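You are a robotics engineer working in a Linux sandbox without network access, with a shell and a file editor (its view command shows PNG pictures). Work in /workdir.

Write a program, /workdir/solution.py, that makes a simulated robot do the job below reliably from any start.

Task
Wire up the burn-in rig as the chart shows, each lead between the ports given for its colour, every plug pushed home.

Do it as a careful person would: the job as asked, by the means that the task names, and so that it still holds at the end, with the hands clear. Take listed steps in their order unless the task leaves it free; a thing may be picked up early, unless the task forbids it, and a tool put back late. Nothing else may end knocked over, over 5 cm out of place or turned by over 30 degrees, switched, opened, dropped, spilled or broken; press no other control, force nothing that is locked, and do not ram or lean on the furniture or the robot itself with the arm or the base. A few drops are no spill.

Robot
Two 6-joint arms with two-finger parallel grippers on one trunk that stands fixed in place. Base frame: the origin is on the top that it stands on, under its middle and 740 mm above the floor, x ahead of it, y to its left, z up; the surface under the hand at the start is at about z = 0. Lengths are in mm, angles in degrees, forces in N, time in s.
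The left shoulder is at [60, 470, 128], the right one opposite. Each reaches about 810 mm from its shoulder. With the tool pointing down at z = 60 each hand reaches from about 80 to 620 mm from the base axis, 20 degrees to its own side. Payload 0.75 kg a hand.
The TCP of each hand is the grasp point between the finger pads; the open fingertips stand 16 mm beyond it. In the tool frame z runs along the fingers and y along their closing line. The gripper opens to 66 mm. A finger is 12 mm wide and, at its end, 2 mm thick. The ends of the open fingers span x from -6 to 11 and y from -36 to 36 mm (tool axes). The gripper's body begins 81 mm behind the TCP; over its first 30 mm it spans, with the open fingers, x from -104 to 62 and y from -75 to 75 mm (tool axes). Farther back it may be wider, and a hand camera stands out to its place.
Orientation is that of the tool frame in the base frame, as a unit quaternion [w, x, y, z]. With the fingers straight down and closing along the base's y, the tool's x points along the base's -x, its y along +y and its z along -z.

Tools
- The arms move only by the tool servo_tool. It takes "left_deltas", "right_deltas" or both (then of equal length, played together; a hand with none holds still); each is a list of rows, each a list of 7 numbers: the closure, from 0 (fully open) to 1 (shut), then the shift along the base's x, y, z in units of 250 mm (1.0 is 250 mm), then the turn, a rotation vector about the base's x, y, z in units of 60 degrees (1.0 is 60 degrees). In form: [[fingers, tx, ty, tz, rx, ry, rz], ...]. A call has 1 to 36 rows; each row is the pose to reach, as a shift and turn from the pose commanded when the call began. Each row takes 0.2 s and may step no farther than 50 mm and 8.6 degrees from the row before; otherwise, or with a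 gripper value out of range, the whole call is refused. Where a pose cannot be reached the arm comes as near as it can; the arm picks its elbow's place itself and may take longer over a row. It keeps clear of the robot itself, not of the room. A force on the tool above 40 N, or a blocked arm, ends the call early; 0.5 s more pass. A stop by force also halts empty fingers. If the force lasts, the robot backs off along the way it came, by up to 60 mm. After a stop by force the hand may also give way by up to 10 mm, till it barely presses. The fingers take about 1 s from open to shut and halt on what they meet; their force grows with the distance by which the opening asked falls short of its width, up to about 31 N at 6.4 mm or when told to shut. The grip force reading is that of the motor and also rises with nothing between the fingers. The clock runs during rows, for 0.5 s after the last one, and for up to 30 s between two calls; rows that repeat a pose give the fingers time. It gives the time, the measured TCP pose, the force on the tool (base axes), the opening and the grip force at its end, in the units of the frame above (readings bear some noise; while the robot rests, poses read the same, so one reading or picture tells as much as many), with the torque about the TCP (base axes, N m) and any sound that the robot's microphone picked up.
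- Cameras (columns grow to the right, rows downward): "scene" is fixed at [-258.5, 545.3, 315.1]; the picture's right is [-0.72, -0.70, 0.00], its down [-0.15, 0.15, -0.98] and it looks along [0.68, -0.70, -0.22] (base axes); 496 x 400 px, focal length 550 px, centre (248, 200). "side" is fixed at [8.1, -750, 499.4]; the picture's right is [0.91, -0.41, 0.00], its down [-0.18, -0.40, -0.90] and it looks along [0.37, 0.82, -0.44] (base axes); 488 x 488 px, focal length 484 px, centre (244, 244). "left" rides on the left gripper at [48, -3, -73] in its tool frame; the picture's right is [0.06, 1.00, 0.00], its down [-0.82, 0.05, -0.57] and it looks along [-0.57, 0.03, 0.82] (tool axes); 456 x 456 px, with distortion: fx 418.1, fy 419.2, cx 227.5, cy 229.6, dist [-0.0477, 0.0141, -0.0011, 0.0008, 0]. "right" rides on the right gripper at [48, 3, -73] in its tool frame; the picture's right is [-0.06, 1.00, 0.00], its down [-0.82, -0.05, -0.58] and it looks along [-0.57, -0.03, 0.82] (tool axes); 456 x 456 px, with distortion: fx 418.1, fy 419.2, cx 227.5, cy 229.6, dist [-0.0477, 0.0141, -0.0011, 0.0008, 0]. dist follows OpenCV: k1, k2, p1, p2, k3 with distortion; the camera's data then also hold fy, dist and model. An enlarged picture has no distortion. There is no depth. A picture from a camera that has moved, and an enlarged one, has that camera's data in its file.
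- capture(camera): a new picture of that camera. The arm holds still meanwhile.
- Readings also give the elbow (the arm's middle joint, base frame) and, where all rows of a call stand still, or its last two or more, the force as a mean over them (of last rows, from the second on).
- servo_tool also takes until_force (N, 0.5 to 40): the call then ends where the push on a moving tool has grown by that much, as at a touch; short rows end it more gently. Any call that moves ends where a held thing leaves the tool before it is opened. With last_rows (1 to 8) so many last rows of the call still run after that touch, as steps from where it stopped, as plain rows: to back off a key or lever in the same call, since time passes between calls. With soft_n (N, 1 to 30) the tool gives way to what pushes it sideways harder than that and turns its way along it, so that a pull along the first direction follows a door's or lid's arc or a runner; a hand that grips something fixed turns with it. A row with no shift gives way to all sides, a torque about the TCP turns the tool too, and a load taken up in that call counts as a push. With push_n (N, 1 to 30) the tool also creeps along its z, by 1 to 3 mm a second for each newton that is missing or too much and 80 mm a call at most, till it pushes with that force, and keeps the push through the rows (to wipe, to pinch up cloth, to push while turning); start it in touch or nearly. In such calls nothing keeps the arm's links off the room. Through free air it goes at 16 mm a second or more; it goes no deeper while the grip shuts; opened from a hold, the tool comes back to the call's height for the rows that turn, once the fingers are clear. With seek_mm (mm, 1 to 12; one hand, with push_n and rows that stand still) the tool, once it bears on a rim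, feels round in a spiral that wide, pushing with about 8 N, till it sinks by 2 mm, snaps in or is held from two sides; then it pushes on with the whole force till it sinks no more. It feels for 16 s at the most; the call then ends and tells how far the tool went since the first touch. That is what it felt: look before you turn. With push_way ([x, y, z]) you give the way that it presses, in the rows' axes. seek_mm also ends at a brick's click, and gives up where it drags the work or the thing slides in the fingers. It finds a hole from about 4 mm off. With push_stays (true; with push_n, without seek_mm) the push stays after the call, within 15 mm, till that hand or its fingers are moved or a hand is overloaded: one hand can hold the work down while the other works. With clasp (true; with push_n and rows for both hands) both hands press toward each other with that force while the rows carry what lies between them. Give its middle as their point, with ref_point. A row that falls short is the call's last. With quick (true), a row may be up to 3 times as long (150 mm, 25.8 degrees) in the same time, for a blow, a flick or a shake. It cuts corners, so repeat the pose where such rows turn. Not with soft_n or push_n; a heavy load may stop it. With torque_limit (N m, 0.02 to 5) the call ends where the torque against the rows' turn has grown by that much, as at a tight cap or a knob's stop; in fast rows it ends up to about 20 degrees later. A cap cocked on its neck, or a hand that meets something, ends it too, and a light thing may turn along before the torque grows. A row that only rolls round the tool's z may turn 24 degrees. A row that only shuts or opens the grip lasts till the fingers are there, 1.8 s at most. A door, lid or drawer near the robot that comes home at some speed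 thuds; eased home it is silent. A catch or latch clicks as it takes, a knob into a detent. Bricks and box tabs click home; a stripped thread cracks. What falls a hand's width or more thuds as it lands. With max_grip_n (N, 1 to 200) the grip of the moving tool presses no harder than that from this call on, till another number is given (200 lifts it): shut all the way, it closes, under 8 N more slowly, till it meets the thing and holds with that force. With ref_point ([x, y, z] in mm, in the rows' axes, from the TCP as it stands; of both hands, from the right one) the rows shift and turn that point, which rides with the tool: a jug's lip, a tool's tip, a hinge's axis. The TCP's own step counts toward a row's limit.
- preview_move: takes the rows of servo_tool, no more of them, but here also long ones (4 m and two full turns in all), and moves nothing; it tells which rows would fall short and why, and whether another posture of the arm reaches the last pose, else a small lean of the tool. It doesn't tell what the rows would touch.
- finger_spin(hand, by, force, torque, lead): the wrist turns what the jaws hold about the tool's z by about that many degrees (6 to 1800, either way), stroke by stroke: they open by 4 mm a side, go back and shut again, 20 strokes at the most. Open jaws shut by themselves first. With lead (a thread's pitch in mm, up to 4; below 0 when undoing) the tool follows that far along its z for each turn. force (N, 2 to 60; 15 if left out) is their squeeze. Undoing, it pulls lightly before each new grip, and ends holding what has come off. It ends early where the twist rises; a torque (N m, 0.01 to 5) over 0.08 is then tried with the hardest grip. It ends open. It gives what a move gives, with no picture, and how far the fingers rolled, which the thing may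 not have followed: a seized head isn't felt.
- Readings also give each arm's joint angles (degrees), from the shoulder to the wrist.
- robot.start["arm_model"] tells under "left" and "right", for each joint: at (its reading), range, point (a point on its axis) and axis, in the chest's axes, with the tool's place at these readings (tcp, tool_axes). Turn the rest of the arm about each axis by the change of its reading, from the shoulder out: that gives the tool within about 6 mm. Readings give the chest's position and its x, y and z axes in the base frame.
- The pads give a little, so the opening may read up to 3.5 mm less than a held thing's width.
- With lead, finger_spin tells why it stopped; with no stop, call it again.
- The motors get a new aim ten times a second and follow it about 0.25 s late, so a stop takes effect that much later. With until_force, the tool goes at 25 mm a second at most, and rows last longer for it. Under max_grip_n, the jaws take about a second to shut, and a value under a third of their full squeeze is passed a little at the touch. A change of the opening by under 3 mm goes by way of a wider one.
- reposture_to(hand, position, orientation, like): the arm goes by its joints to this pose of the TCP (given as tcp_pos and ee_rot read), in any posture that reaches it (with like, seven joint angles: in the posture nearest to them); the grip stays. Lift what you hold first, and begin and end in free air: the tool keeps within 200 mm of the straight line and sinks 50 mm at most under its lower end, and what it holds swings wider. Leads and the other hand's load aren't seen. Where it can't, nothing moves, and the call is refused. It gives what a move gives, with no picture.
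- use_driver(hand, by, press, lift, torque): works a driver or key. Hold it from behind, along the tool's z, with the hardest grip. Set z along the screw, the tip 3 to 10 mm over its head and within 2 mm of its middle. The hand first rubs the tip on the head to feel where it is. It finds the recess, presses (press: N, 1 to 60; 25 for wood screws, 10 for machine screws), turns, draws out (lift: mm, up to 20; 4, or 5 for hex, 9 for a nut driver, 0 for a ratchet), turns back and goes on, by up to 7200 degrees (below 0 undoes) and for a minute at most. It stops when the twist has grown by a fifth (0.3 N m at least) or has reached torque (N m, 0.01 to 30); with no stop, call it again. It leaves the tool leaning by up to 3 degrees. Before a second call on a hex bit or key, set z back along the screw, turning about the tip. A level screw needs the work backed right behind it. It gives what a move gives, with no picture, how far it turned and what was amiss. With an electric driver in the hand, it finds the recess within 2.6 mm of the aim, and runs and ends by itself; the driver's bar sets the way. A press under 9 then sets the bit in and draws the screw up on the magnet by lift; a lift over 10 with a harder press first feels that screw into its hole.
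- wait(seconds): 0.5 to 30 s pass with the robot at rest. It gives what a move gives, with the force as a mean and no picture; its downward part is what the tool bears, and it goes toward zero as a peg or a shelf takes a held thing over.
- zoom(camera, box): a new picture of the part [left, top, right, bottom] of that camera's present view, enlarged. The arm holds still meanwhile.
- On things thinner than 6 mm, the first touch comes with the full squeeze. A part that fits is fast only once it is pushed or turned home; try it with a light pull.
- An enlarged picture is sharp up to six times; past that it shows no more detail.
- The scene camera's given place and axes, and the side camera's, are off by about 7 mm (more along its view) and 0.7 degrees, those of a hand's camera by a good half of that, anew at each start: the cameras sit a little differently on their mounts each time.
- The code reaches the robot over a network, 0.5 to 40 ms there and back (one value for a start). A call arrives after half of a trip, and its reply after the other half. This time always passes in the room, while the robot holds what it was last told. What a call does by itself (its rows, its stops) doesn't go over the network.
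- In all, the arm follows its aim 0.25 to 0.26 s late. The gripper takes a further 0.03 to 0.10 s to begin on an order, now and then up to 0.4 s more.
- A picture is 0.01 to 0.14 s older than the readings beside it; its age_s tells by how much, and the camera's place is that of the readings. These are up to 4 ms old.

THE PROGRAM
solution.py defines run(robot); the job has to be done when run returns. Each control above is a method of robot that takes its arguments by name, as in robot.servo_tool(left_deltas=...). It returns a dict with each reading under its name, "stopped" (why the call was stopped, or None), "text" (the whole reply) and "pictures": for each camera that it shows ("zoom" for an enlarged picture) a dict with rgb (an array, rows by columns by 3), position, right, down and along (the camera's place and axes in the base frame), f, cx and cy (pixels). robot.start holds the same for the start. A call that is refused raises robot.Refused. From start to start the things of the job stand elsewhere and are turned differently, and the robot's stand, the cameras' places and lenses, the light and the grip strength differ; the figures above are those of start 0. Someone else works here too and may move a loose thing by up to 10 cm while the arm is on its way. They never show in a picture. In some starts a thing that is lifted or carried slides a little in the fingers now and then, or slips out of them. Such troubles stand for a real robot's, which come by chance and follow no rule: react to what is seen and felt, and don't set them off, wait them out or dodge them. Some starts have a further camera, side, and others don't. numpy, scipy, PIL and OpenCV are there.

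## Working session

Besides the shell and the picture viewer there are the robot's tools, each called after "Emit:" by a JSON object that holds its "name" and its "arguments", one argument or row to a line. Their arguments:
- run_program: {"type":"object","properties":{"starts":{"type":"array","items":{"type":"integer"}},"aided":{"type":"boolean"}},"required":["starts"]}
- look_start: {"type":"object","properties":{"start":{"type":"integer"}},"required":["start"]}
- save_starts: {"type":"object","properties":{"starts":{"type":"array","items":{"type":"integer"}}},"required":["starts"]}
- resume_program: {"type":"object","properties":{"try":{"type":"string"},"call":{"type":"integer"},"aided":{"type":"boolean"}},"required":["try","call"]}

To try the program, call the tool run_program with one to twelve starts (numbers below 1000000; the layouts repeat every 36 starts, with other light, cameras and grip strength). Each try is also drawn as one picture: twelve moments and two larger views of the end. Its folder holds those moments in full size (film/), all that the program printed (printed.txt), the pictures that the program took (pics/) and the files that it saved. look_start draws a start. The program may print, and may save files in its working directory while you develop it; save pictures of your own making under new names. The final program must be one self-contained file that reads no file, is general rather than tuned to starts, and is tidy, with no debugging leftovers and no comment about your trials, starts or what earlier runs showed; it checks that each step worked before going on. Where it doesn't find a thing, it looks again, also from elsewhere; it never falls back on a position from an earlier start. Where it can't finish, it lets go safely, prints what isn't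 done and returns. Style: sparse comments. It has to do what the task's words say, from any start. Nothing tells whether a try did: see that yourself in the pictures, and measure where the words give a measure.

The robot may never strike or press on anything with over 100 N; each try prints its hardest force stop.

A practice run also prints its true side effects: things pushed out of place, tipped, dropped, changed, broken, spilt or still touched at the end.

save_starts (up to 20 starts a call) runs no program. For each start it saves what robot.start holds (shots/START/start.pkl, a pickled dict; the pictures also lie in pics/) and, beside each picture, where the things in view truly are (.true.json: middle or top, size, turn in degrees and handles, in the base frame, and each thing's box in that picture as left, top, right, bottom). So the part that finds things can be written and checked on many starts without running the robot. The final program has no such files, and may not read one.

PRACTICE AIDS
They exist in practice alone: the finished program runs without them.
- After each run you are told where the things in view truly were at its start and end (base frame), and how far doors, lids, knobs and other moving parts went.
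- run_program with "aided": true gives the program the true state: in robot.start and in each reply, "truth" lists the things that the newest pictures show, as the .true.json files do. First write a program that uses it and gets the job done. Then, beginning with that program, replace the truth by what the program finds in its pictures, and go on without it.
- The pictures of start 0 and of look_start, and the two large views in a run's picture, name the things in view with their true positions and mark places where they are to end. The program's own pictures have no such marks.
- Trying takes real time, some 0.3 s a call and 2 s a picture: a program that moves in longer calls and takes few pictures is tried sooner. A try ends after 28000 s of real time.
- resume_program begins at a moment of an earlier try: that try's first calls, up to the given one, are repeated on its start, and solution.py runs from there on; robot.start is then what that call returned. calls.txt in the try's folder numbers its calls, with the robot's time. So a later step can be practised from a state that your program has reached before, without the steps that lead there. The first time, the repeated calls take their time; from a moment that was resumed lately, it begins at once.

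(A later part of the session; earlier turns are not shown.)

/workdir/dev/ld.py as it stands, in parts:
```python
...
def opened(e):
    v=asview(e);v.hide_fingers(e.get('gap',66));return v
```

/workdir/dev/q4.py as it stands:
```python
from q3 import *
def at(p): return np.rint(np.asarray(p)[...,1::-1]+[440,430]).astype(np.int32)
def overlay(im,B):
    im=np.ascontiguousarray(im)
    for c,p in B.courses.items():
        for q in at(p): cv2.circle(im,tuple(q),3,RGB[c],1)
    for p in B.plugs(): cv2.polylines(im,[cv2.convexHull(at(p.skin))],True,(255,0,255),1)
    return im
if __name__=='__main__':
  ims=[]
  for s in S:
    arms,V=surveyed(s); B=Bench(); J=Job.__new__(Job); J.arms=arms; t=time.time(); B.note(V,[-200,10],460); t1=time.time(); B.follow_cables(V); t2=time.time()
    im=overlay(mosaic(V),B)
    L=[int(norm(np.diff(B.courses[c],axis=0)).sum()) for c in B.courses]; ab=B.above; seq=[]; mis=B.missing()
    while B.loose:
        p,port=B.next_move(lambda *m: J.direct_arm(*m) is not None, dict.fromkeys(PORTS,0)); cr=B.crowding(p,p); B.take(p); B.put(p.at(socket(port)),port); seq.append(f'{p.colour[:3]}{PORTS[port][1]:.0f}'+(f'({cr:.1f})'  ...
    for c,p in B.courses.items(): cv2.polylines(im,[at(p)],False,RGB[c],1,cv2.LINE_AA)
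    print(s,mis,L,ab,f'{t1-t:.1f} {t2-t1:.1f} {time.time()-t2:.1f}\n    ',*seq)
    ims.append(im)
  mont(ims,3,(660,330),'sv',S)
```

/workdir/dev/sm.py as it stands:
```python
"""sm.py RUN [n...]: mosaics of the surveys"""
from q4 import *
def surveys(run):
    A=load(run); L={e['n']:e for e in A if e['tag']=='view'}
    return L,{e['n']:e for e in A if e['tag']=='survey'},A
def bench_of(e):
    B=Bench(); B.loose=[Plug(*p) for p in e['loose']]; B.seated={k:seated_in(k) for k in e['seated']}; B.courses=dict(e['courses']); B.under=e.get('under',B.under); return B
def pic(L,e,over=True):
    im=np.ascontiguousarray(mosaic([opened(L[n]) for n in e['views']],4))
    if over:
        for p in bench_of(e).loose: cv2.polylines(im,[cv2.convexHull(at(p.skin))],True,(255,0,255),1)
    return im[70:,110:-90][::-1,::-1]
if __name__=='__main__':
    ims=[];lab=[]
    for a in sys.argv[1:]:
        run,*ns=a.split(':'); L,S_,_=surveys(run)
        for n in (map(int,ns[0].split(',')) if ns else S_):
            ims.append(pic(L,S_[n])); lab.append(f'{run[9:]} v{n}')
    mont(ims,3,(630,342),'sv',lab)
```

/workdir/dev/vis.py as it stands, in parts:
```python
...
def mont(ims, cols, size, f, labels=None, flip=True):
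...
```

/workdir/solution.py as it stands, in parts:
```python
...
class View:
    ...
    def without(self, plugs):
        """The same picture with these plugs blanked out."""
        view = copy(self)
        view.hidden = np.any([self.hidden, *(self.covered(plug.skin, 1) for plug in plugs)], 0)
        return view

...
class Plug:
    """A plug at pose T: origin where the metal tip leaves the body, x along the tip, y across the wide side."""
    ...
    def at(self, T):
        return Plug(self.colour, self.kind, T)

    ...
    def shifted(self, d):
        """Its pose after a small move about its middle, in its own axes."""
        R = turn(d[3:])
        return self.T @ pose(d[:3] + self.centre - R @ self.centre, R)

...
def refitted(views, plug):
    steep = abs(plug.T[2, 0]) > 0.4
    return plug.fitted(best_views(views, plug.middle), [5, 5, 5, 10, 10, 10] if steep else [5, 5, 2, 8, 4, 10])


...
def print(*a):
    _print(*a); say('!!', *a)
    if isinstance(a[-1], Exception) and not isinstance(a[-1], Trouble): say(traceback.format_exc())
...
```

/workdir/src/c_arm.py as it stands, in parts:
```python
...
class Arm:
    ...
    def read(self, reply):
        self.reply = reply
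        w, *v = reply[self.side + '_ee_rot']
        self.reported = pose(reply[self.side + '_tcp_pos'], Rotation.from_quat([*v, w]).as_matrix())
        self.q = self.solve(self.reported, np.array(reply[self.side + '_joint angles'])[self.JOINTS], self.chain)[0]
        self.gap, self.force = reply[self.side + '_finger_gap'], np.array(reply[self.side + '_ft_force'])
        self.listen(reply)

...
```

Emit:
{"name": "run_program", "arguments": {
  "starts": [334128,420456,268752,319692,263820,171732,380820,597792,694128]
}}

```text
start 334128: the program ran to its end; ended at 1420 s after 848 calls; force stops 0; side effects: none; picture: runs/033_start334128/film.png
truly, at the start (base frame, mm): black lead middle [301.0, 70.0, 2.0]; black plug middle [421.0, 77.0, 6.0], turned -98.0 degrees; black plug middle [415.0, 31.0, 6.0], turned -98.0 degrees; red lead middle [288.0, -140.0, 2.0]; red plug middle [408.0, -130.0, 5.0], turned -92.0 degrees; red plug middle [405.0, -176.0, 5.0], turned -97.0 degrees; yellow lead middle [315.0, 208.0, 2.0]; yellow plug middle [430.0, 178.0, 5.0], turned -116.0 degrees; yellow plug middle [410.0, 136.0, 5.0], turned -116.0 degrees; blue lead middle [212.0, -241.0, 4.0]; blue plug middle [322.0, -189.0, 5.0], turned -75.0 degrees; blue plug middle [331.0, -232.0, 5.0], turned -77.0 degrees; green lead middle [234.0, -83.0, 3.0]; green plug middle [336.0, -18.0, 5.0], turned -66.0 degrees; green plug middle [354.0, -60.0, 5.0], turned -70.0 degrees; white lead middle [225.0, -239.0, 4.0]
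truly, at the end (base frame, mm): black lead middle [343.0, 144.0, 12.0]; black plug middle [461.0, 170.0, 24.0], turned -90.0 degrees; black plug middle [460.0, 111.0, 25.0], turned -90.0 degrees; red lead middle [349.0, -16.0, 11.0]; red plug middle [459.0, 69.0, 24.0], turned -89.0 degrees; red plug middle [460.0, -67.0, 24.0], turned -90.0 degrees; yellow lead middle [353.0, -56.0, 12.0]; yellow plug middle [459.0, 27.0, 24.0], turned -90.0 degrees; yellow plug middle [460.0, -159.0, 24.0], turned -90.0 degrees; blue lead middle [363.0, -152.0, 14.0]; blue plug middle [459.0, -15.0, 24.0], turned -90.0 degrees; blue plug middle [460.0, -254.0, 24.0], turned -90.0 degrees; green lead middle [353.0, -196.0, 11.0]; green plug middle [463.0, -109.0, 24.0], turned -90.0 degrees; green plug middle [463.0, -296.0, 24.0], turned -90.0 degrees; white lead middle [362.0, -228.0, 14.0]
Trying again: the fingers closed to 2.6 mm on the blue plug

start 420456: the program ran to its end; ended at 1247 s after 717 calls; force stops 0; side effects: none; picture: runs/033_start420456/film.png
truly, at the start (base frame, mm): black lead middle [301.0, 70.0, 2.0]; black plug middle [421.0, 77.0, 6.0], turned -98.0 degrees; black plug middle [415.0, 31.0, 6.0], turned -98.0 degrees; red lead middle [288.0, -140.0, 2.0]; red plug middle [408.0, -130.0, 5.0], turned -92.0 degrees; red plug middle [405.0, -176.0, 5.0], turned -97.0 degrees; yellow lead middle [315.0, 208.0, 2.0]; yellow plug middle [430.0, 178.0, 5.0], turned -116.0 degrees; yellow plug middle [410.0, 136.0, 5.0], turned -116.0 degrees; blue lead middle [212.0, -241.0, 4.0]; blue plug middle [322.0, -189.0, 5.0], turned -75.0 degrees; blue plug middle [331.0, -232.0, 5.0], turned -77.0 degrees; green lead middle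 [234.0, -83.0, 3.0]; green plug middle [336.0, -18.0, 5.0], turned -66.0 degrees; green plug middle [354.0, -60.0, 5.0], turned -70.0 degrees; white lead middle [225.0, -239.0, 4.0]
truly, at the end (base frame, mm): black lead middle [344.0, 145.0, 11.0]; black plug middle [461.0, 170.0, 24.0], turned -90.0 degrees; black plug middle [461.0, 111.0, 24.0], turned -90.0 degrees; red lead middle [379.0, -55.0, 12.0]; red plug middle [459.0, 69.0, 24.0], turned -89.0 degrees; red plug middle [460.0, -67.0, 24.0], turned -90.0 degrees; yellow lead middle [352.0, -66.0, 10.0]; yellow plug middle [459.0, 27.0, 24.0], turned -90.0 degrees; yellow plug middle [460.0, -159.0, 24.0], turned -90.0 degrees; blue lead middle [362.0, -151.0, 14.0]; blue plug middle [459.0, -15.0, 25.0], turned -90.0 degrees; blue plug middle [460.0, -254.0, 24.0], turned -90.0 degrees; green lead middle [354.0, -190.0, 12.0]; green plug middle [463.0, -109.0, 24.0], turned -90.0 degrees; green plug middle [463.0, -296.0, 24.0], turned -90.0 degrees; white lead middle [363.0, -226.0, 14.0]

start 268752: the program ran to its end; ended at 1651 s after 966 calls; force stops 0; side effects: none; picture: runs/033_start268752/film.png
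truly, at the start (base frame, mm): black lead middle [301.0, 70.0, 2.0]; black plug middle [421.0, 77.0, 6.0], turned -98.0 degrees; black plug middle [415.0, 31.0, 6.0], turned -98.0 degrees; red lead middle [288.0, -140.0, 2.0]; red plug middle [408.0, -130.0, 5.0], turned -92.0 degrees; red plug middle [405.0, -176.0, 5.0], turned -97.0 degrees; yellow lead middle [315.0, 208.0, 2.0]; yellow plug middle [430.0, 178.0, 5.0], turned -116.0 degrees; yellow plug middle [410.0, 136.0, 5.0], turned -116.0 degrees; blue lead middle [212.0, -241.0, 4.0]; blue plug middle [322.0, -189.0, 5.0], turned -75.0 degrees; blue plug middle [331.0, -232.0, 5.0], turned -77.0 degrees; green lead middle [234.0, -83.0, 3.0]; green plug middle [336.0, -18.0, 5.0], turned -66.0 degrees; green plug middle [354.0, -60.0, 5.0], turned -70.0 degrees; white lead middle [225.0, -239.0, 4.0]
truly, at the end (base frame, mm): black lead middle [344.0, 145.0, 12.0]; black plug middle [461.0, 170.0, 24.0], turned -90.0 degrees; black plug middle [461.0, 111.0, 24.0], turned -90.0 degrees; red lead middle [378.0, -55.0, 13.0]; red plug middle [459.0, 69.0, 24.0], turned -89.0 degrees; red plug middle [460.0, -67.0, 24.0], turned -90.0 degrees; yellow lead middle [352.0, -64.0, 12.0]; yellow plug middle [460.0, -159.0, 23.0], turned -91.0 degrees; blue lead middle [365.0, -148.0, 16.0]; blue plug middle [459.0, -15.0, 24.0], turned -89.0 degrees; blue plug middle [460.0, -254.0, 24.0], turned -90.0 degrees; green lead middle [375.0, -161.0, 13.0]; green plug middle [463.0, -109.0, 24.0], turned -90.0 degrees; green plug middle [463.0, -296.0, 24.0], turned -90.0 degrees; white lead middle [371.0, -238.0, 15.0]; white plug middle [463.0, -201.0, 24.0], turned -90.0 degrees

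start 319692: the program ran to its end; ended at 1196 s after 706 calls; force stops 0; side effects: none; picture: runs/033_start319692/film.png
truly, at the start (base frame, mm): black lead middle [301.0, 70.0, 2.0]; black plug middle [421.0, 77.0, 6.0], turned -98.0 degrees; black plug middle [415.0, 31.0, 6.0], turned -98.0 degrees; red lead middle [288.0, -140.0, 2.0]; red plug middle [408.0, -130.0, 5.0], turned -92.0 degrees; red plug middle [405.0, -176.0, 5.0], turned -97.0 degrees; yellow lead middle [315.0, 208.0, 2.0]; yellow plug middle [430.0, 178.0, 5.0], turned -116.0 degrees; yellow plug middle [410.0, 136.0, 5.0], turned -116.0 degrees; blue lead middle [212.0, -241.0, 4.0]; blue plug middle [322.0, -189.0, 5.0], turned -75.0 degrees; blue plug middle [331.0, -231.0, 5.0], turned -77.0 degrees; green lead middle [234.0, -83.0, 3.0]; green plug middle [336.0, -18.0, 5.0], turned -66.0 degrees; green plug middle [354.0, -60.0, 5.0], turned -70.0 degrees; white lead middle [225.0, -239.0, 4.0]
truly, at the end (base frame, mm): black lead middle [344.0, 145.0, 12.0]; black plug middle [461.0, 170.0, 24.0], turned -90.0 degrees; black plug middle [461.0, 111.0, 24.0], turned -90.0 degrees; red lead middle [348.0, -14.0, 12.0]; red plug middle [459.0, 69.0, 24.0], turned -90.0 degrees; red plug middle [460.0, -67.0, 24.0], turned -90.0 degrees; yellow lead middle [354.0, -53.0, 12.0]; yellow plug middle [459.0, 27.0, 24.0], turned -90.0 degrees; yellow plug middle [460.0, -159.0, 24.0], turned -90.0 degrees; blue lead middle [364.0, -153.0, 14.0]; blue plug middle [459.0, -15.0, 24.0], turned -90.0 degrees; blue plug middle [460.0, -254.0, 24.0], turned -90.0 degrees; green lead middle [353.0, -201.0, 11.0]; green plug middle [463.0, -109.0, 24.0], turned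 -90.0 degrees; green plug middle [464.0, -296.0, 24.0], turned -90.0 degrees; white lead middle [360.0, -229.0, 14.0]

start 263820: the program ran to its end; ended at 1325 s after 767 calls; force stops 0; side effects: none; picture: runs/033_start263820/film.png
truly, at the start (base frame, mm): black lead middle [301.0, 70.0, 2.0]; black plug middle [421.0, 77.0, 6.0], turned -98.0 degrees; black plug middle [415.0, 31.0, 6.0], turned -98.0 degrees; red lead middle [288.0, -140.0, 2.0]; red plug middle [408.0, -130.0, 5.0], turned -92.0 degrees; red plug middle [405.0, -176.0, 5.0], turned -97.0 degrees; yellow lead middle [315.0, 208.0, 2.0]; yellow plug middle [430.0, 178.0, 5.0], turned -116.0 degrees; yellow plug middle [410.0, 136.0, 5.0], turned -116.0 degrees; blue lead middle [212.0, -241.0, 4.0]; blue plug middle [322.0, -189.0, 5.0], turned -75.0 degrees; blue plug middle [331.0, -232.0, 5.0], turned -77.0 degrees; green lead middle [234.0, -83.0, 3.0]; green plug middle [336.0, -18.0, 5.0], turned -66.0 degrees; green plug middle [354.0, -60.0, 5.0], turned -70.0 degrees; white lead middle [225.0, -239.0, 4.0]
truly, at the end (base frame, mm): black lead middle [344.0, 144.0, 12.0]; black plug middle [461.0, 170.0, 24.0], turned -90.0 degrees; black plug middle [461.0, 111.0, 24.0], turned -90.0 degrees; red lead middle [348.0, -14.0, 11.0]; red plug middle [460.0, 69.0, 24.0], turned -90.0 degrees; red plug middle [460.0, -67.0, 24.0], turned -90.0 degrees; yellow lead middle [354.0, -53.0, 11.0]; yellow plug middle [459.0, 27.0, 24.0], turned -90.0 degrees; yellow plug middle [460.0, -159.0, 24.0], turned -90.0 degrees; blue lead middle [368.0, -159.0, 13.0]; blue plug middle [459.0, -15.0, 24.0], turned -90.0 degrees; blue plug middle [460.0, -254.0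, 24.0], turned -90.0 degrees; green lead middle [353.0, -200.0, 12.0]; green plug middle [463.0, -109.0, 24.0], turned -90.0 degrees; green plug middle [463.0, -296.0, 24.0], turned -90.0 degrees; white lead middle [355.0, -244.0, 11.0]

start 171732: the program ran to its end; ended at 1208 s after 719 calls; force stops 0; side effects: none; picture: runs/033_start171732/film.png
truly, at the start (base frame, mm): black lead middle [301.0, 70.0, 2.0]; black plug middle [421.0, 77.0, 6.0], turned -98.0 degrees; black plug middle [415.0, 31.0, 6.0], turned -98.0 degrees; red lead middle [288.0, -140.0, 2.0]; red plug middle [408.0, -130.0, 5.0], turned -92.0 degrees; red plug middle [405.0, -176.0, 5.0], turned -97.0 degrees; yellow lead middle [315.0, 208.0, 2.0]; yellow plug middle [430.0, 178.0, 5.0], turned -116.0 degrees; yellow plug middle [410.0, 136.0, 5.0], turned -116.0 degrees; blue lead middle [212.0, -241.0, 4.0]; blue plug middle [322.0, -189.0, 5.0], turned -75.0 degrees; blue plug middle [331.0, -231.0, 5.0], turned -77.0 degrees; green lead middle [234.0, -83.0, 3.0]; green plug middle [336.0, -18.0, 5.0], turned -66.0 degrees; green plug middle [354.0, -60.0, 5.0], turned -70.0 degrees; white lead middle [225.0, -239.0, 4.0]
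truly, at the end (base frame, mm): black lead middle [373.0, 81.0, 15.0]; black plug middle [460.0, 170.0, 24.0], turned -88.0 degrees; black plug middle [461.0, 111.0, 24.0], turned -90.0 degrees; red lead middle [347.0, -13.0, 11.0]; red plug middle [459.0, 69.0, 24.0], turned -90.0 degrees; red plug middle [460.0, -67.0, 24.0], turned -90.0 degrees; yellow lead middle [369.0, -29.0, 18.0]; yellow plug middle [459.0, 27.0, 24.0], turned -90.0 degrees; yellow plug middle [460.0, -159.0, 24.0], turned -90.0 degrees; blue lead middle [364.0, -153.0, 14.0]; blue plug middle [460.0, -15.0, 24.0], turned -90.0 degrees; blue plug middle [460.0, -254.0, 24.0], turned -90.0 degrees; green lead middle [353.0, -199.0, 12.0]; green plug middle [463.0, -109.0, 24.0], turned -90.0 degrees; green plug middle [464.0, -296.0, 24.0], turned -90.0 degrees; white lead middle [361.0, -230.0, 13.0]

start 380820: the program ran to its end; ended at 1865 s after 1092 calls; force stops 0; side effects: none; picture: runs/033_start380820/film.png
truly, at the start (base frame, mm): black lead middle [301.0, 70.0, 2.0]; black plug middle [421.0, 77.0, 6.0], turned -98.0 degrees; black plug middle [415.0, 31.0, 6.0], turned -98.0 degrees; red lead middle [288.0, -140.0, 2.0]; red plug middle [408.0, -130.0, 5.0], turned -92.0 degrees; red plug middle [405.0, -176.0, 5.0], turned -97.0 degrees; yellow lead middle [315.0, 208.0, 2.0]; yellow plug middle [430.0, 178.0, 5.0], turned -116.0 degrees; yellow plug middle [410.0, 136.0, 5.0], turned -116.0 degrees; blue lead middle [212.0, -241.0, 4.0]; blue plug middle [322.0, -189.0, 5.0], turned -75.0 degrees; blue plug middle [331.0, -232.0, 5.0], turned -77.0 degrees; green lead middle [234.0, -83.0, 3.0]; green plug middle [336.0, -18.0, 5.0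], turned -66.0 degrees; green plug middle [354.0, -60.0, 5.0], turned -70.0 degrees; white lead middle [225.0, -239.0, 4.0]
truly, at the end (base frame, mm): black lead middle [343.0, 143.0, 12.0]; black plug middle [461.0, 170.0, 24.0], turned -90.0 degrees; black plug middle [460.0, 111.0, 25.0], turned -90.0 degrees; red lead middle [359.0, 31.0, 13.0]; red plug middle [459.0, 69.0, 24.0], turned -90.0 degrees; red plug middle [460.0, -67.0, 24.0], turned -90.0 degrees; yellow lead middle [352.0, -66.0, 11.0]; yellow plug middle [459.0, 27.0, 24.0], turned -90.0 degrees; yellow plug middle [460.0, -159.0, 24.0], turned -91.0 degrees; blue lead middle [372.0, -162.0, 13.0]; blue plug middle [459.0, -15.0, 24.0], turned -90.0 degrees; blue plug middle [460.0, -254.0, 24.0], turned -90.0 degrees; green lead middle [355.0, -189.0, 12.0]; green plug middle [463.0, -109.0, 24.0], turned -90.0 degrees; green plug middle [463.0, -296.0, 24.0], turned -90.0 degrees; white lead middle [355.0, -244.0, 11.0]
Trying again: the fingers closed to 2.3 mm on the blue plug
Trying again: the fingers closed to 2.7 mm on the blue plug
Trying again: the fingers closed to 3.1 mm on the blue plug
Trying again: the fingers closed to 3.5 mm on the blue plug
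Trying again: the right arm was stopped: stopped in row 2 (right hand): the held thing left the tool; the commanded pose is now the measured one

start 597792: the program ran to its end; ended at 1241 s after 724 calls; force stops 0; side effects: none; picture: runs/033_start597792/film.png
truly, at the start (base frame, mm): black lead middle [301.0, 70.0, 2.0]; black plug middle [421.0, 77.0, 6.0], turned -98.0 degrees; black plug middle [415.0, 31.0, 6.0], turned -98.0 degrees; red lead middle [288.0, -140.0, 2.0]; red plug middle [408.0, -130.0, 5.0], turned -92.0 degrees; red plug middle [405.0, -176.0, 5.0], turned -97.0 degrees; yellow lead middle [315.0, 208.0, 2.0]; yellow plug middle [430.0, 178.0, 5.0], turned -116.0 degrees; yellow plug middle [410.0, 136.0, 5.0], turned -116.0 degrees; blue lead middle [212.0, -241.0, 4.0]; blue plug middle [322.0, -189.0, 5.0], turned -75.0 degrees; blue plug middle [331.0, -231.0, 5.0], turned -77.0 degrees; green lead middle [234.0, -83.0, 3.0]; green plug middle [336.0, -18.0, 5.0], turned -66.0 degrees; green plug middle [354.0, -60.0, 5.0], turned -70.0 degrees; white lead middle [225.0, -239.0, 4.0]
truly, at the end (base frame, mm): black lead middle [344.0, 145.0, 11.0]; black plug middle [461.0, 170.0, 24.0], turned -90.0 degrees; black plug middle [461.0, 111.0, 24.0], turned -90.0 degrees; red lead middle [349.0, -16.0, 12.0]; red plug middle [459.0, 69.0, 24.0], turned -90.0 degrees; red plug middle [460.0, -67.0, 24.0], turned -90.0 degrees; yellow lead middle [353.0, -56.0, 11.0]; yellow plug middle [459.0, 27.0, 24.0], turned -90.0 degrees; yellow plug middle [460.0, -159.0, 24.0], turned -90.0 degrees; blue lead middle [363.0, -153.0, 14.0]; blue plug middle [459.0, -15.0, 24.0], turned -90.0 degrees;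 blue plug middle [460.0, -254.0, 23.0], turned -90.0 degrees; green lead middle [353.0, -201.0, 11.0]; green plug middle [463.0, -109.0, 24.0], turned -90.0 degrees; green plug middle [464.0, -296.0, 24.0], turned -90.0 degrees; white lead middle [360.0, -229.0, 13.0]

start 694128: the program ran to its end; ended at 1404 s after 823 calls; force stops 0; side effects: none; picture: runs/033_start694128/film.png
truly, at the start (base frame, mm): black lead middle [301.0, 70.0, 2.0]; black plug middle [421.0, 77.0, 6.0], turned -98.0 degrees; black plug middle [415.0, 31.0, 6.0], turned -98.0 degrees; red lead middle [288.0, -140.0, 2.0]; red plug middle [408.0, -130.0, 5.0], turned -92.0 degrees; red plug middle [405.0, -176.0, 5.0], turned -97.0 degrees; yellow lead middle [315.0, 208.0, 2.0]; yellow plug middle [430.0, 178.0, 5.0], turned -116.0 degrees; yellow plug middle [410.0, 136.0, 5.0], turned -116.0 degrees; blue lead middle [212.0, -241.0, 4.0]; blue plug middle [322.0, -189.0, 5.0], turned -75.0 degrees; blue plug middle [331.0, -231.0, 5.0], turned -77.0 degrees; green lead middle [234.0, -83.0, 3.0]; green plug middle [336.0, -18.0, 5.0], turned -66.0 degrees; green plug middle [354.0, -60.0, 5.0], turned -70.0 degrees; white lead middle [225.0, -239.0, 4.0]
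truly, at the end (base frame, mm): black lead middle [344.0, 145.0, 11.0]; black plug middle [461.0, 170.0, 24.0], turned -90.0 degrees; black plug middle [461.0, 111.0, 24.0], turned -90.0 degrees; red lead middle [389.0, -61.0, 17.0]; red plug middle [459.0, 69.0, 24.0], turned -88.0 degrees; red plug middle [460.0, -67.0, 24.0], turned -90.0 degrees; yellow lead middle [352.0, -66.0, 11.0]; yellow plug middle [459.0, 27.0, 24.0], turned -90.0 degrees; yellow plug middle [460.0, -159.0, 24.0], turned -90.0 degrees; blue lead middle [363.0, -152.0, 12.0]; blue plug middle [460.0, -15.0, 24.0], turned -90.0 degrees; blue plug middle [460.0, -254.0, 24.0], turned -90.0 degrees; green lead middle [355.0, -189.0, 13.0]; green plug middle [463.0, -109.0, 24.0], turned -90.0 degrees; green plug middle [464.0, -296.0, 24.0], turned -90.0 degrees; white lead middle [361.0, -229.0, 13.0]
Trying again: the fingers closed to 1.6 mm on the red plug
Trying again: the fingers closed to 2.2 mm on the blue plug
```

```bash
cd /workdir; for d in runs/033_*; do echo "== $d $(grep -c 'OLD ORDER' $d/say.txt)"; awk '/PLAN blu/{f=1} f' $d/say.txt | grep "PLAN\|!!\|NUDGE\|LAY\|PRESS\|pop" | grep -v "slid\|push failed" | sed 's/ real.*//; s/^\[\([0-9]*\)s \(v[0-9]*\)\] */\2 /; s/blocked.*/blocked/; s/outlook.*//' | cut -c1-75 | tr '\n' '|'; echo; done
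```

```text
== runs/033_start171732 0
v189 PLAN bluc(-125,-113,62) LOGGER USB  |v193 !! blocked|v193 !! blocked|v193 !! blocked|v194 PLAN blua(-152,-107,80,m0.00) HUB 3  |
== runs/033_start263820 0
v192 PLAN bluc(-122,-114,58) LOGGER USB  |v196 NUDGE|v196 LAY bluc(-72,-154,58,m-0.00)|v205 PLAN bluc(-93,-129,58) LOGGER USB  |v210 PLAN blua(-143,-104,77,m0.00) HUB 3  |
== runs/033_start268752 0
v192 PLAN bluc(-126,-112,62) LOGGER USB  |v196 NUDGE|v196 LAY bluc(-101,-152,63,m-0.00)|v205 PLAN bluc(-116,-130,68) LOGGER USB  |v209 LAY bluc(-165,-196,4,m0.00)|v218 PLAN blua(-150,-116,68) HUB 3  |v223 PLAN bluc(-173,-208,-70,m0.00) LOGGER USB  |v226 !! unseen in inspect|v235 PLAN bluc(-30,-87,-59) LOGGER USB  |v239 NUDGE|v239 LAY bluc(-55,-47,-59,m-0.01)|v248 PLAN bluc(-34,-62,-31) LOGGER USB  |v252 NUDGE|v252 LAY bluc(-58,-85,-32,m-0.01)|v261 PLAN bluc(-48,-87,-27) LOGGER USB  |v272 PRESS DOCK B IN -4.4 yellow usb-c [-16.6, -69.4, 23.9] y-19 r7 p-5 m0.|v272 !! port DOCK B IN kept|v290 PRESS DOCK B IN -4.3 yellow usb-c [-17.2, -74.8, 23.9] y-4 r2 p3 m0.83|v290 !! port DOCK B IN kept|
== runs/033_start319692 0
v192 PLAN bluc(-121,-114,56) LOGGER USB  |v197 PLAN blua(-147,-107,79,m0.00) HUB 3  |
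== runs/033_start334128 0
v202 PLAN bluc(-119,-114,55) LOGGER USB  |v206 !! blocked|v206 !! blocked|v206 !! blocked|v206 !! Trying again: the fingers closed to 2.6 mm on the blue plug|v215 PLAN bluc(-112,-109,56) LOGGER USB  |v219 NUDGE|v219 LAY bluc(-87,-109,56,m-0.00)|v228 PLAN bluc(-89,-111,53) LOGGER USB  |v233 PLAN blua(-128,-91,68,m0.00) HUB 3  |
== runs/033_start380820 0
v119 PLAN bluc(-124,-112,63) LOGGER USB park |v123 LAY bluc(-144,-212,-6,m0.00)|v132 PLAN reda(-53,148,73) HUB 1  |v137 PLAN redc(-7,-99,-25,m0.00) DOCK A IN  |v154 PLAN yelc(-62,221,-26) DOCK B IN relay |v158 LAY yelc(-83,70,-29,m0.00)|v167 PLAN yela(-38,255,18) HUB 2  |v172 PLAN yelc(-93,60,-69,m0.00) DOCK B IN  |v186 PLAN blac(-88,191,-10) SUPPLY OUT  |v191 PLAN blac(-99,116,-44,m0.00) HUB DC  |v195 LAY blac(-48,195,-35,m0.00)|v204 PLAN blac(-63,192,-8) HUB DC  |v218 PLAN bluc(-127,-212,-4) LOGGER USB  |v222 !! Trying again: the fingers closed to 2.3 mm on the blue plug|v231 PLAN bluc(-125,-199,3) LOGGER USB  |v235 !! Trying again: the fingers closed to 2.7 mm on the blue plug|v244 PLAN bluc(-124,-188,9) LOGGER USB  |v248 NUDGE|v248 LAY bluc(-149,-188,9,m-0.01)|v257 PLAN bluc(-145,-189,9) LOGGER USB  |v261 !! Trying again: the fingers closed to 3.1 mm on the blue plug|v270 PLAN bluc(-145,-177,19) LOGGER USB  |v274 !! Trying again: the fingers closed to 3.5 mm on the blue plug|v283 PLAN blua(-135,-118,53) HUB 3 park |v287 LAY blua(-65,-94,1,m0.00)|v296 PLAN bluc(-62,-138,-2) LOGGER USB  |v300 NUDGE|v300 !! Trying again: the right arm was stopped: stopped in row 2 (right ha|v309 PLAN bluc(-62,-138,-1) LOGGER USB  |v314 PLAN blua(-65,-89,40,m0.00) HUB 3  |
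== runs/033_start420456 0
v189 PLAN bluc(-131,-114,66) LOGGER USB  |v194 PLAN blua(-152,-105,80,m0.00) HUB 3  |
== runs/033_start597792 0
v199 PLAN bluc(-124,-114,58) LOGGER USB  |v203 !! blocked|v203 !! blocked|v203 !! blocked|v204 PLAN blua(-149,-107,80,m0.00) HUB 3  |
== runs/033_start694128 0
v205 PLAN bluc(-132,-115,65) LOGGER USB  |v209 !! blocked|v209 !! blocked|v209 !! blocked|v209 !! Trying again: the fingers closed to 2.2 mm on the blue plug|v218 PLAN bluc(-131,-100,69) LOGGER USB  |v222 NUDGE|v222 LAY bluc(-106,-100,69,m-0.00)|v231 PLAN bluc(-106,-101,68) LOGGER USB  |v236 PLAN blua(-148,-89,73,m0.00) HUB 3  |
```

```bash
cd /workdir; awk '/v235\] PLAN/{f=1} f' runs/033_start268752/say.txt | cut -c1-150; echo ======; awk '/v218\] PLAN/{f=1} /v309\] PLAN/{f=0} f' runs/033_start380820/say.txt | grep -v "survey\|under" | cut -c1-150
```

```text
[1291s v235] PLAN bluc(-30,-87,-59) LOGGER USB  outlook 5.0 real 2385
[1311s v238]   seen right blue usb-c [-30.5, -87.0, 6.3] y-59 r166 p1 m0.89 f0.98
[1319s v239]   pick tilt 25 yaw 40 low 10.8 gap 2.2 run 0 back 0 cost 2.2 harm 0.0 BOOT
[1323s v239]   down [-33.2 -89.3  28.9] [-0.1  0.   0.7  0.  -0.2  0.2] [-3.2 -2.1  0.8]
[1323s v239]   NUDGE
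[1324s v239]   grip 2.2 2.1 0.1 low 11.6
[1327s v239]   LAY bluc(-55,-47,-59,m-0.01)
[1329s v239]   grip 11.1 11.1 0.1 low 9.5
[1356s v248] survey bluc(-34,-62,-31)
[1356s v248]   under red<blu:-1/1 yel<blu:-1/1 gre<blu:-1/1
[1356s v248] PLAN bluc(-34,-62,-31) LOGGER USB  outlook 4.7 real 2480
[1373s v251]   seen right blue usb-c [-33.2, -62.5, 6.3] y-32 r-10 p-1 m0.74 f0.99
[1380s v252]   pick tilt 32 yaw -32 low 2.4 gap 12.0 run 0 back 0 cost 3.1 harm 0.8 BOOT
[1383s v252]   down [-57.9 -50.2  20.6] [-1.5  1.3  1.   0.2  0.1  0.3] [-1.   0.4  2.5]
[1383s v252]   NUDGE
[1384s v252]   grip 2.2 3.0 3.3 low 3.3
[1387s v252]   LAY bluc(-58,-85,-32,m-0.01)
[1389s v252]   grip 12.0 12.0 0.1 low 1.7
[1416s v261] survey bluc(-48,-87,-27)
[1416s v261]   under red<blu:-1/1 yel<blu:-1/1 blu<gre:1/1 blu<whi:0/2 gre<blu:0/2 whi<blu:0/2
[1416s v261] PLAN bluc(-48,-87,-27) LOGGER USB  outlook 3.2 real 2572
[1434s v264]   seen right blue usb-c [-48.4, -86.9, 6.0] y-27 r-5 p-0 m0.98 f1.00
[1439s v265]   pick tilt 25 yaw -27 low 1.8 gap 25.0 run 0 back 0 cost 0.0 harm 0.0
[1442s v265]   down [-51.7 -85.3  20. ] [-0.2 -0.3  0.5  0.  -0.  -0.1] [0.8 0.7 1.1]
[1443s v265]   grip 11.5 12.6 6.5 low 1.0
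[1444s v265]   grip 2.2 12.0 20.0 low 0.9
[1450s v266]   in hand [-1.1  0.1 -0.2 -0.   0.6 -0. ]  
[1456s v266]   text None ['heard: snap']
[1456s v266]   press 3.0 [-3.4  0.2  0.6 -0.   0.3 -0.1] [-8.9 -0.6  3. ]
[1457s v266]   press 9.0 [-2.2  0.1  0.6  0.1  0.7 -0.3] [-24.7  -4.3   5.9]
[1457s v266]   aims 2 [5.1 5.3] 
[1457s v266]   SEATED LOGGER USB 12
[1460s v266] check 12
[1480s v272]   PRESS DOCK B IN -4.4 yellow usb-c [-16.6, -69.4, 23.9] y-19 r7 p-5 m0.73 f1.00
[1484s v272]   pick tilt 25 yaw -19 low 19.7 gap 25.0 run 0 back 23.5 cost 0.3 harm 0.0
[1488s v272]   down [-20.  -68.2  37.8] [-0.5 -0.5 -0.9 -0.3 -0.1  0. ] [-1.  -0.8  0.3]
[1489s v272]   grip 2.2 12.0 23.4 low 18.1
[1492s v272]   press 5.0 None [-15.8  -2.9   2. ]
[1494s v272]   press 9.0 None [-16.   -3.8   0.5]
[1495s v272]   press 12.0 None [-17.4   0.2   0.8]
[1498s v272]   !! port DOCK B IN kept
[1529s v280] checked False
[1529s v280] check 12
[1566s v290]   PRESS DOCK B IN -4.3 yellow usb-c [-17.2, -74.8, 23.9] y-4 r2 p3 m0.83 f1.00
[1570s v290]   pick tilt 25 yaw -4 low 19.7 gap 25.0 run 0 back 23.5 cost 0.3 harm 0.0
[1574s v290]   down [-20.9 -74.5  37.9] [-0.3 -1.  -0.5 -0.1  0.  -0.1] [-2.4 -2.3 -0.6]
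[1576s v290]   grip 2.2 12.0 20.3 low 19.3
[1578s v290]   press 5.0 None [-8.8 -2.3  0.7]
[1580s v290]   press 9.0 None [-17.7  -2.3   4.1]
[1581s v290]   press 12.0 None [-22.7  -3.6   4.2]
[1584s v290]   !! port DOCK B IN kept
[1597s v294] checked False
[1597s v294] check 12
[1648s v308] checked True
[1651s v308] END real 2815
======
[1300s v218] PLAN bluc(-127,-212,-4) LOGGER USB  outlook 0.7 real 2409
[1314s v221]   seen right blue usb-c [-128.2, -211.6, 8.0] y-5 r141 p1 m0.98 f1.00
[1323s v222]   pick tilt 25 yaw -5 low 3.8 gap 25.0 run 0 back 0 cost 0.0 harm 0.0
[1326s v222]   down [-131.8 -211.4   22. ] [-0.2 -0.4 -1.   0.  -0.1 -0.2] [-1.1  0.3  2.1]
[1327s v222]   grip 11.5 14.4 20.4 low 2.4
[1331s v222]   grip 11.5 12.1 1.6 low 8.5
[1332s v222]   grip 2.2 2.3 0.8 low 11.1
[1332s v222] !! Trying again: the fingers closed to 2.3 mm on the blue plug
[1335s v222]   grip 11.3 11.3 0.1 low 8.7
[1361s v231] PLAN bluc(-125,-199,3) LOGGER USB  outlook 0.7 real 2496
[1378s v234]   seen right blue usb-c [-125.7, -199.3, 7.9] y3 r134 p2 m0.94 f1.00
[1382s v235]   pick tilt 3 yaw 3 low 1.7 gap 21.0 run 0 back 0 cost 0.0 harm 0.0
[1386s v235]   down [-123.1 -199.1   18.1] [ 0.4 -0.4 -0.1  0.2 -0.2 -0.1] [0.4 0.6 1.1]
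[1388s v235]   grip 7.5 14.4 21.7 low 0.7
[1391s v235]   grip 7.5 7.4 1.8 low 10.6
[1392s v235]   grip 2.2 2.7 1.2 low 11.8
[1392s v235] !! Trying again: the fingers closed to 2.7 mm on the blue plug
[1395s v235]   grip 11.3 11.3 0.1 low 8.6
[1421s v244] PLAN bluc(-124,-188,9) LOGGER USB  outlook 0.8 real 2572
[1438s v247]   seen right blue usb-c [-124.4, -187.6, 8.5] y9 r6 p1 m0.84 f1.00
[1443s v248]   pick tilt 25 yaw 9 low 4.0 gap 17.0 run 0 back 0 cost 1.3 harm 0.0 BOOT
[1447s v248]   down [-149.7 -191.7   22.2] [-0.2 -1.2 -0.9 -0.1  0.1 -0. ] [-1.8 -2.4  0.7]
[1447s v248]   NUDGE
[1448s v248]   grip 2.2 3.1 4.7 low 3.8
[1451s v248]   LAY bluc(-149,-188,9,m-0.01)
[1453s v248]   grip 12.1 12.1 0.0 low 5.7
[1479s v257] PLAN bluc(-145,-189,9) LOGGER USB  outlook 0.7 real 2638
[1497s v260]   seen right blue usb-c [-145.4, -188.8, 8.4] y9 r11 p2 m0.83 f1.00
[1502s v261]   pick tilt 25 yaw 9 low 4.2 gap 25.0 run 0 back 0 cost 0.0 harm 0.0
[1505s v261]   down [-149.  -189.4   22.3] [ 0.3 -0.1 -0.7  0.1 -0.2 -0.3] [-0.9 -0.9  1.3]
[1506s v261]   grip 11.5 14.4 20.4 low 3.8
[1512s v261]   grip 11.5 12.1 1.0 low 8.5
[1513s v261]   grip 2.2 3.1 4.2 low 11.5
[1513s v261] !! Trying again: the fingers closed to 3.1 mm on the blue plug
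[1516s v261]   grip 11.0 10.5 0.1 low 8.2
[1542s v270] PLAN bluc(-145,-177,19) LOGGER USB  outlook 0.8 real 2704
[1559s v273]   seen right blue usb-c [-144.8, -177.0, 8.1] y19 r-3 p1 m0.81 f1.00
[1564s v274]   pick tilt 25 yaw 19 low 3.9 gap 25.0 run 0 back 0 cost 0.0 harm 0.0
[1567s v274]   down [-148.2 -178.2   22.1] [-0.8 -0.3 -0.5 -0.1 -0.1 -0. ] [-2.1 -1.5  0.7]
[1568s v274]   grip 11.5 14.4 19.8 low 3.0
[1572s v274]   grip 11.5 11.7 0.4 low 9.1
[1573s v274]   grip 2.2 3.5 2.1 low 11.4
[1573s v274] !! Trying again: the fingers closed to 3.5 mm on the blue plug
[1576s v274]   grip 12.1 12.1 0.0 low 8.7
[1602s v283] PLAN blua(-135,-118,53) HUB 3 park outlook 2.2 real 2773
[1619s v286]   seen right blue usb-a [-135.6, -118.3, 4.8] y54 r0 p-1 m0.95 f1.00
[1624s v287]   pick tilt 25 yaw 54 low 0.8 gap 29.0 run 0 back 0 cost 0.1 harm 0.1
[1627s v287]   down [-137.8 -121.2   19. ] [-1.3  1.2 -0.2  0.2  0.1  0.4] [-1.4 -1.1  2. ]
[1628s v287]   grip 15.5 16.4 8.7 low 1.2
[1628s v287]   grip 2.2 16.0 32.3 low 1.5
[1636s v287]   LAY blua(-65,-94,1,m0.00)
[1664s v296] PLAN bluc(-62,-138,-2) LOGGER USB  outlook 1.1 real 2851
[1681s v299]   seen right blue usb-c [-62.4, -138.1, 8.6] y-2 r-1 p-18 m0.90 f0.99
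[1687s v300]   pick tilt 25 yaw -2 low 11.3 gap 17.0 run 0 back 0 cost 1.3 harm 0.0 BOOT
[1691s v300]   down [ -87.  -137.5   29.5] [ 0.5 -1.   0.2  0.  -0.1  0.1] [-1.7 -0.3  0.3]
[1691s v300]   NUDGE
[1692s v300]   text stopped in row 1 (right hand): the held thing left the tool; the commanded pose is now the measured one ['stopped in row 1 (right 
[1692s v300]   grip 2.2 3.1 3.8 low 10.5
[1693s v300]   text stopped in row 2 (right hand): the held thing left the tool; the commanded pose is now the measured one ['stopped in row 2 (right 
[1693s v300] !! Trying again: the right arm was stopped: stopped in row 2 (right hand): the held thing left the tool; the commanded pose is now the me
[1694s v300]   text stopped in row 2 (right hand): the held thing left the tool; the commanded pose is now the measured one ['stopped in row 2 (right 
[1695s v300]   text stopped in row 2 (right hand): the held thing left the tool; the commanded pose is now the measured one ['stopped in row 2 (right 
[1696s v300]   grip 12.1 12.1 0.2 low 9.7
```

```bash
cd /workdir/dev; cat > w4.py <<'EOF'
from sm import *
ims=[];lab=[]
for a in sys.argv[1:]:
    run,ns=a.split(':'); L,S_,A=surveys(run)
    for n in map(int,ns.split(',')):
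        ims.append(L[n]['rgb']); lab.append(f'{run[9:]} {n}')
mont(ims,4,400,'sv',lab)
EOF
python3 w4.py 033_start268752:238,264,271,289,305,306,301,303 033_start380820:220,221,234,260
```

```text
(no output)
```

View /workdir/v/sv.png

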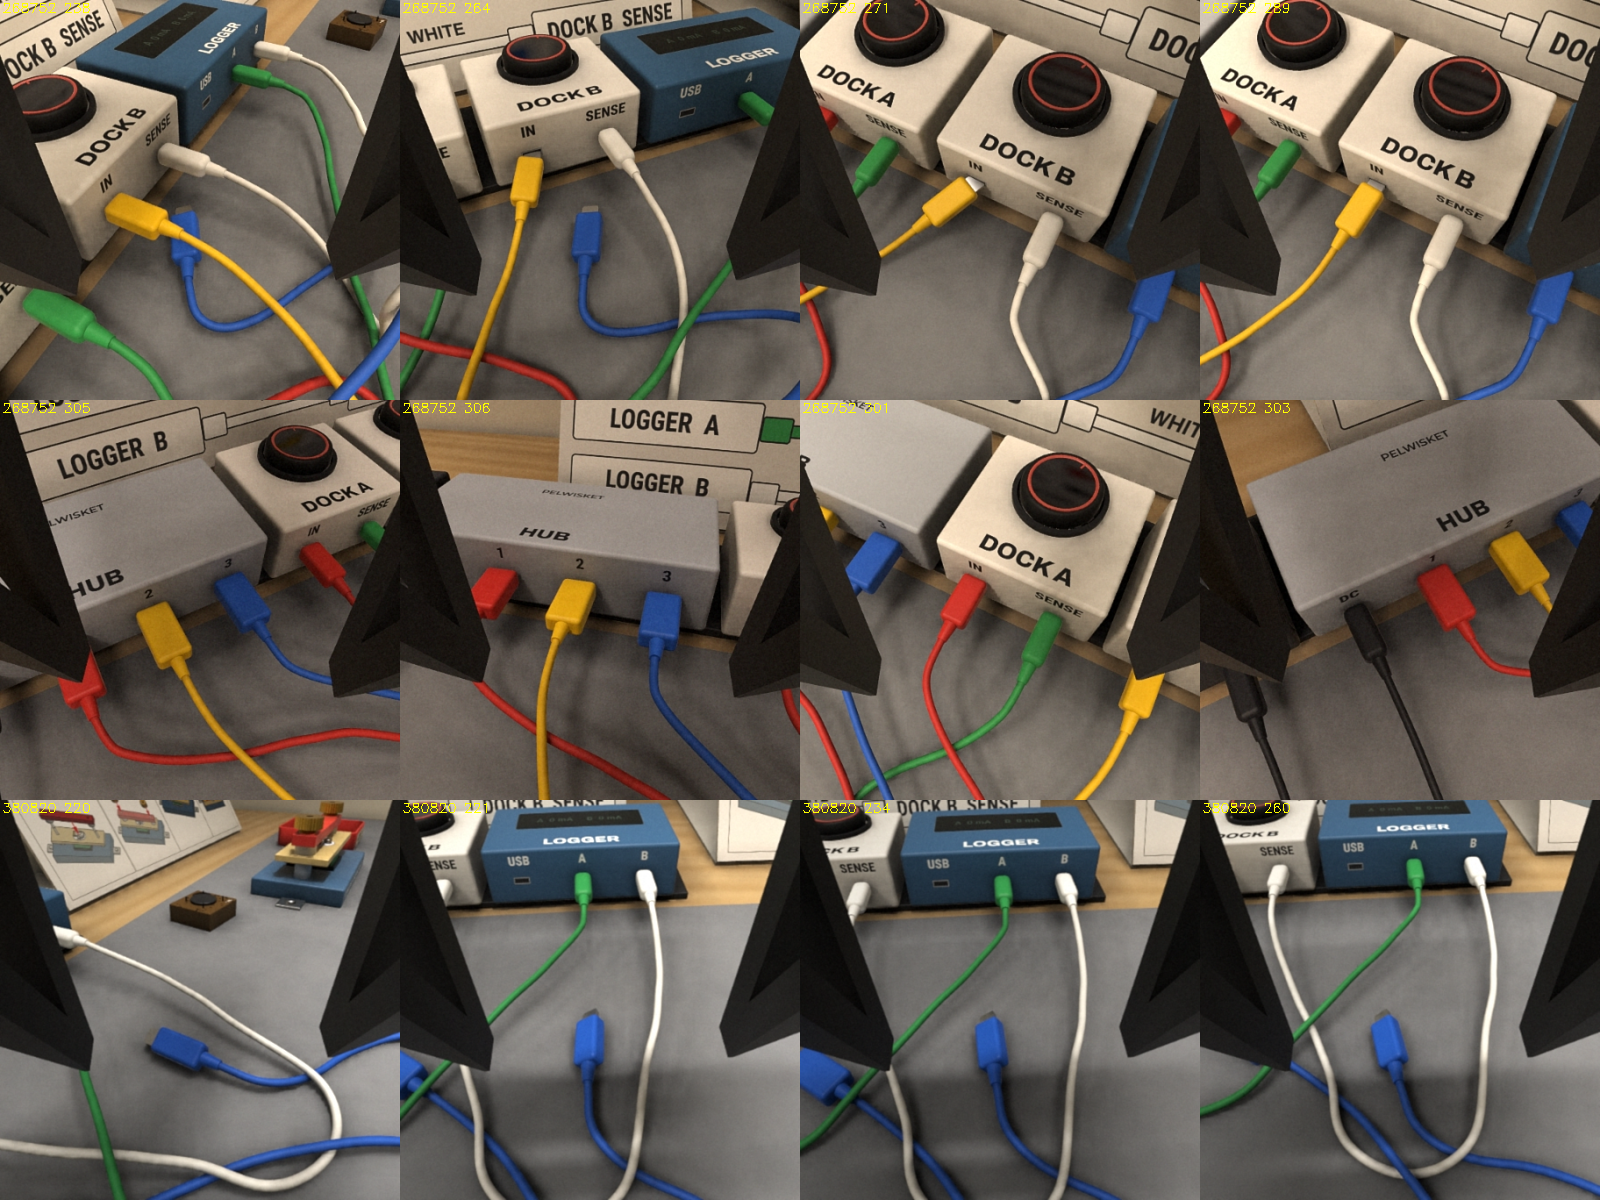

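```bash
cd /workdir/dev; sed -n 1,24p ../src/c_arm.py; grep -n "^def wrap" -A3 ../solution.py; cat > w5.py <<'EOF'
from sm import *
import glob,re
def roll(p): return (np.degrees(np.arctan2(p.T[2,1],p.T[2,2]))+90)%180-90
N=0; keep=[]
for d in sorted(glob.glob('/workdir/runs/02[2-4]_*')+glob.glob('/workdir/runs/03[23]_*')):
    run=d.split('/')[-1]
    try: L,S_,A=surveys(run)
    except Exception as e: continue
    say=open(d+'/say.txt').read().split('\n')
    for e in A:
        if e['tag']!='clutter': continue
        ps=[Plug(*p) for p in e['plugs']]; p=ps[e['target']]
        if 'usb' not in p.kind: continue
        N+=1
        if p.middle[2]<p.height/2+1.5: continue
        V=[opened(L[n]).without([q for q in ps if q is not p and (q.colour==p.colour or q.middle[2]>22)]) for n in e['views']]
        fits=[refitted(V,p.at(p.shifted(np.array([0,0,0,r,0,0])))) for r in (0,-35,35)]
        b=max(fits,key=lambda f:f.score)
        if abs(roll(b))>12 or abs(roll(p))>12:
            gs=[l.split()[4] for l in say if f' v{e["n"]+1}]' in l and '  grip' in l]
            print(run,e['n'],p.colour,p.kind,f'z{p.middle[2]:.1f} r{roll(p):.0f} s{fits[0].score:.2f} -> r{roll(b):.0f} s{b.score:.2f}',gs[:3])
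print(N)
EOF
python3 w5.py
```

```text
def finger_points(gap, depths):
    """Points along the outer edges of both fingers, in the hand's frame."""
    return np.array([[x, side * (gap / 2 + THICKENING * d), TIP_Z - d] for side in (-1, 1) for d in depths
                     for x in (TIP_FRONT - WIDENING * d, TIP_BACK + WIDENING * d)])


BULK = np.vstack([lattice((-104, -50, 0, 62), (-75, -25, 25, 75), (-81, -111)).reshape(-1, 3),
                  lattice([66], (-30, 0, 30), [-60])[0, :, 0], lattice([82], (-30, 0, 30), [-80])[0, :, 0]])


def skyline(P):
    """How high the rig, the units on its docks and the chart behind it stand under some points."""
    x, y = P[..., 0], P[..., 1]
    return np.maximum(np.select([x > 16, x > -3], [64, RIG_TOP + 1]) * (abs(y) < 295), (x - 95) * 4)


def headroom(T, gap, margin=8):
    """How far a hand at this pose is above the bench and the rig; its body and camera keep a margin."""
    fingers, bulk = carry(T, finger_points(gap, range(0, 90, 6))), carry(T, BULK)
    plugs = 30 * (bulk[:, 0] > -50)
    return min((fingers[:, 2] - skyline(fingers)).min(), (bulk[:, 2] - np.maximum(skyline(bulk), plugs)).min() - margin)


class Arm:
118:def wrap(angle):
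119-    return (angle + 180) % 360 - 180
120-
121-
032_start162930 132 yellow usb-c z12.6 r4 s0.76 -> r-18 s0.76 ['12.6', '11.9']
032_start295644 197 blue usb-c z6.7 r86 s0.72 -> r86 s0.72 []
032_start295644 210 blue usb-c z8.2 r75 s0.73 -> r75 s0.73 ['8.8', '8.8']
032_start295644 223 blue usb-c z8.4 r70 s0.80 -> r70 s0.80 ['8.3', '8.3']
032_start295644 236 blue usb-c z13.5 r-67 s0.94 -> r-66 s0.94 ['8.3', '8.3']
033_start268752 238 blue usb-c z6.3 r-14 s0.86 -> r-14 s0.86 ['2.1', '11.1']
033_start380820 221 blue usb-c z8.0 r-39 s0.95 -> r-39 s0.95 ['14.4', '12.1', '2.3']
033_start380820 234 blue usb-c z7.9 r-46 s0.93 -> r-30 s0.94 ['14.4', '7.4', '2.7']
033_start380820 247 blue usb-c z8.5 r6 s0.80 -> r-32 s0.95 ['3.1', '12.1']
033_start380820 260 blue usb-c z8.4 r11 s0.81 -> r-38 s0.94 ['14.4', '12.1', '3.1']
033_start380820 273 blue usb-c z8.1 r-3 s0.81 -> r-37 s0.91 ['14.4', '11.7', '3.5']
033_start694128 208 blue usb-c z6.6 r1 s0.68 -> r19 s0.74 ['13.0', '2.2', '11.2']
496
```

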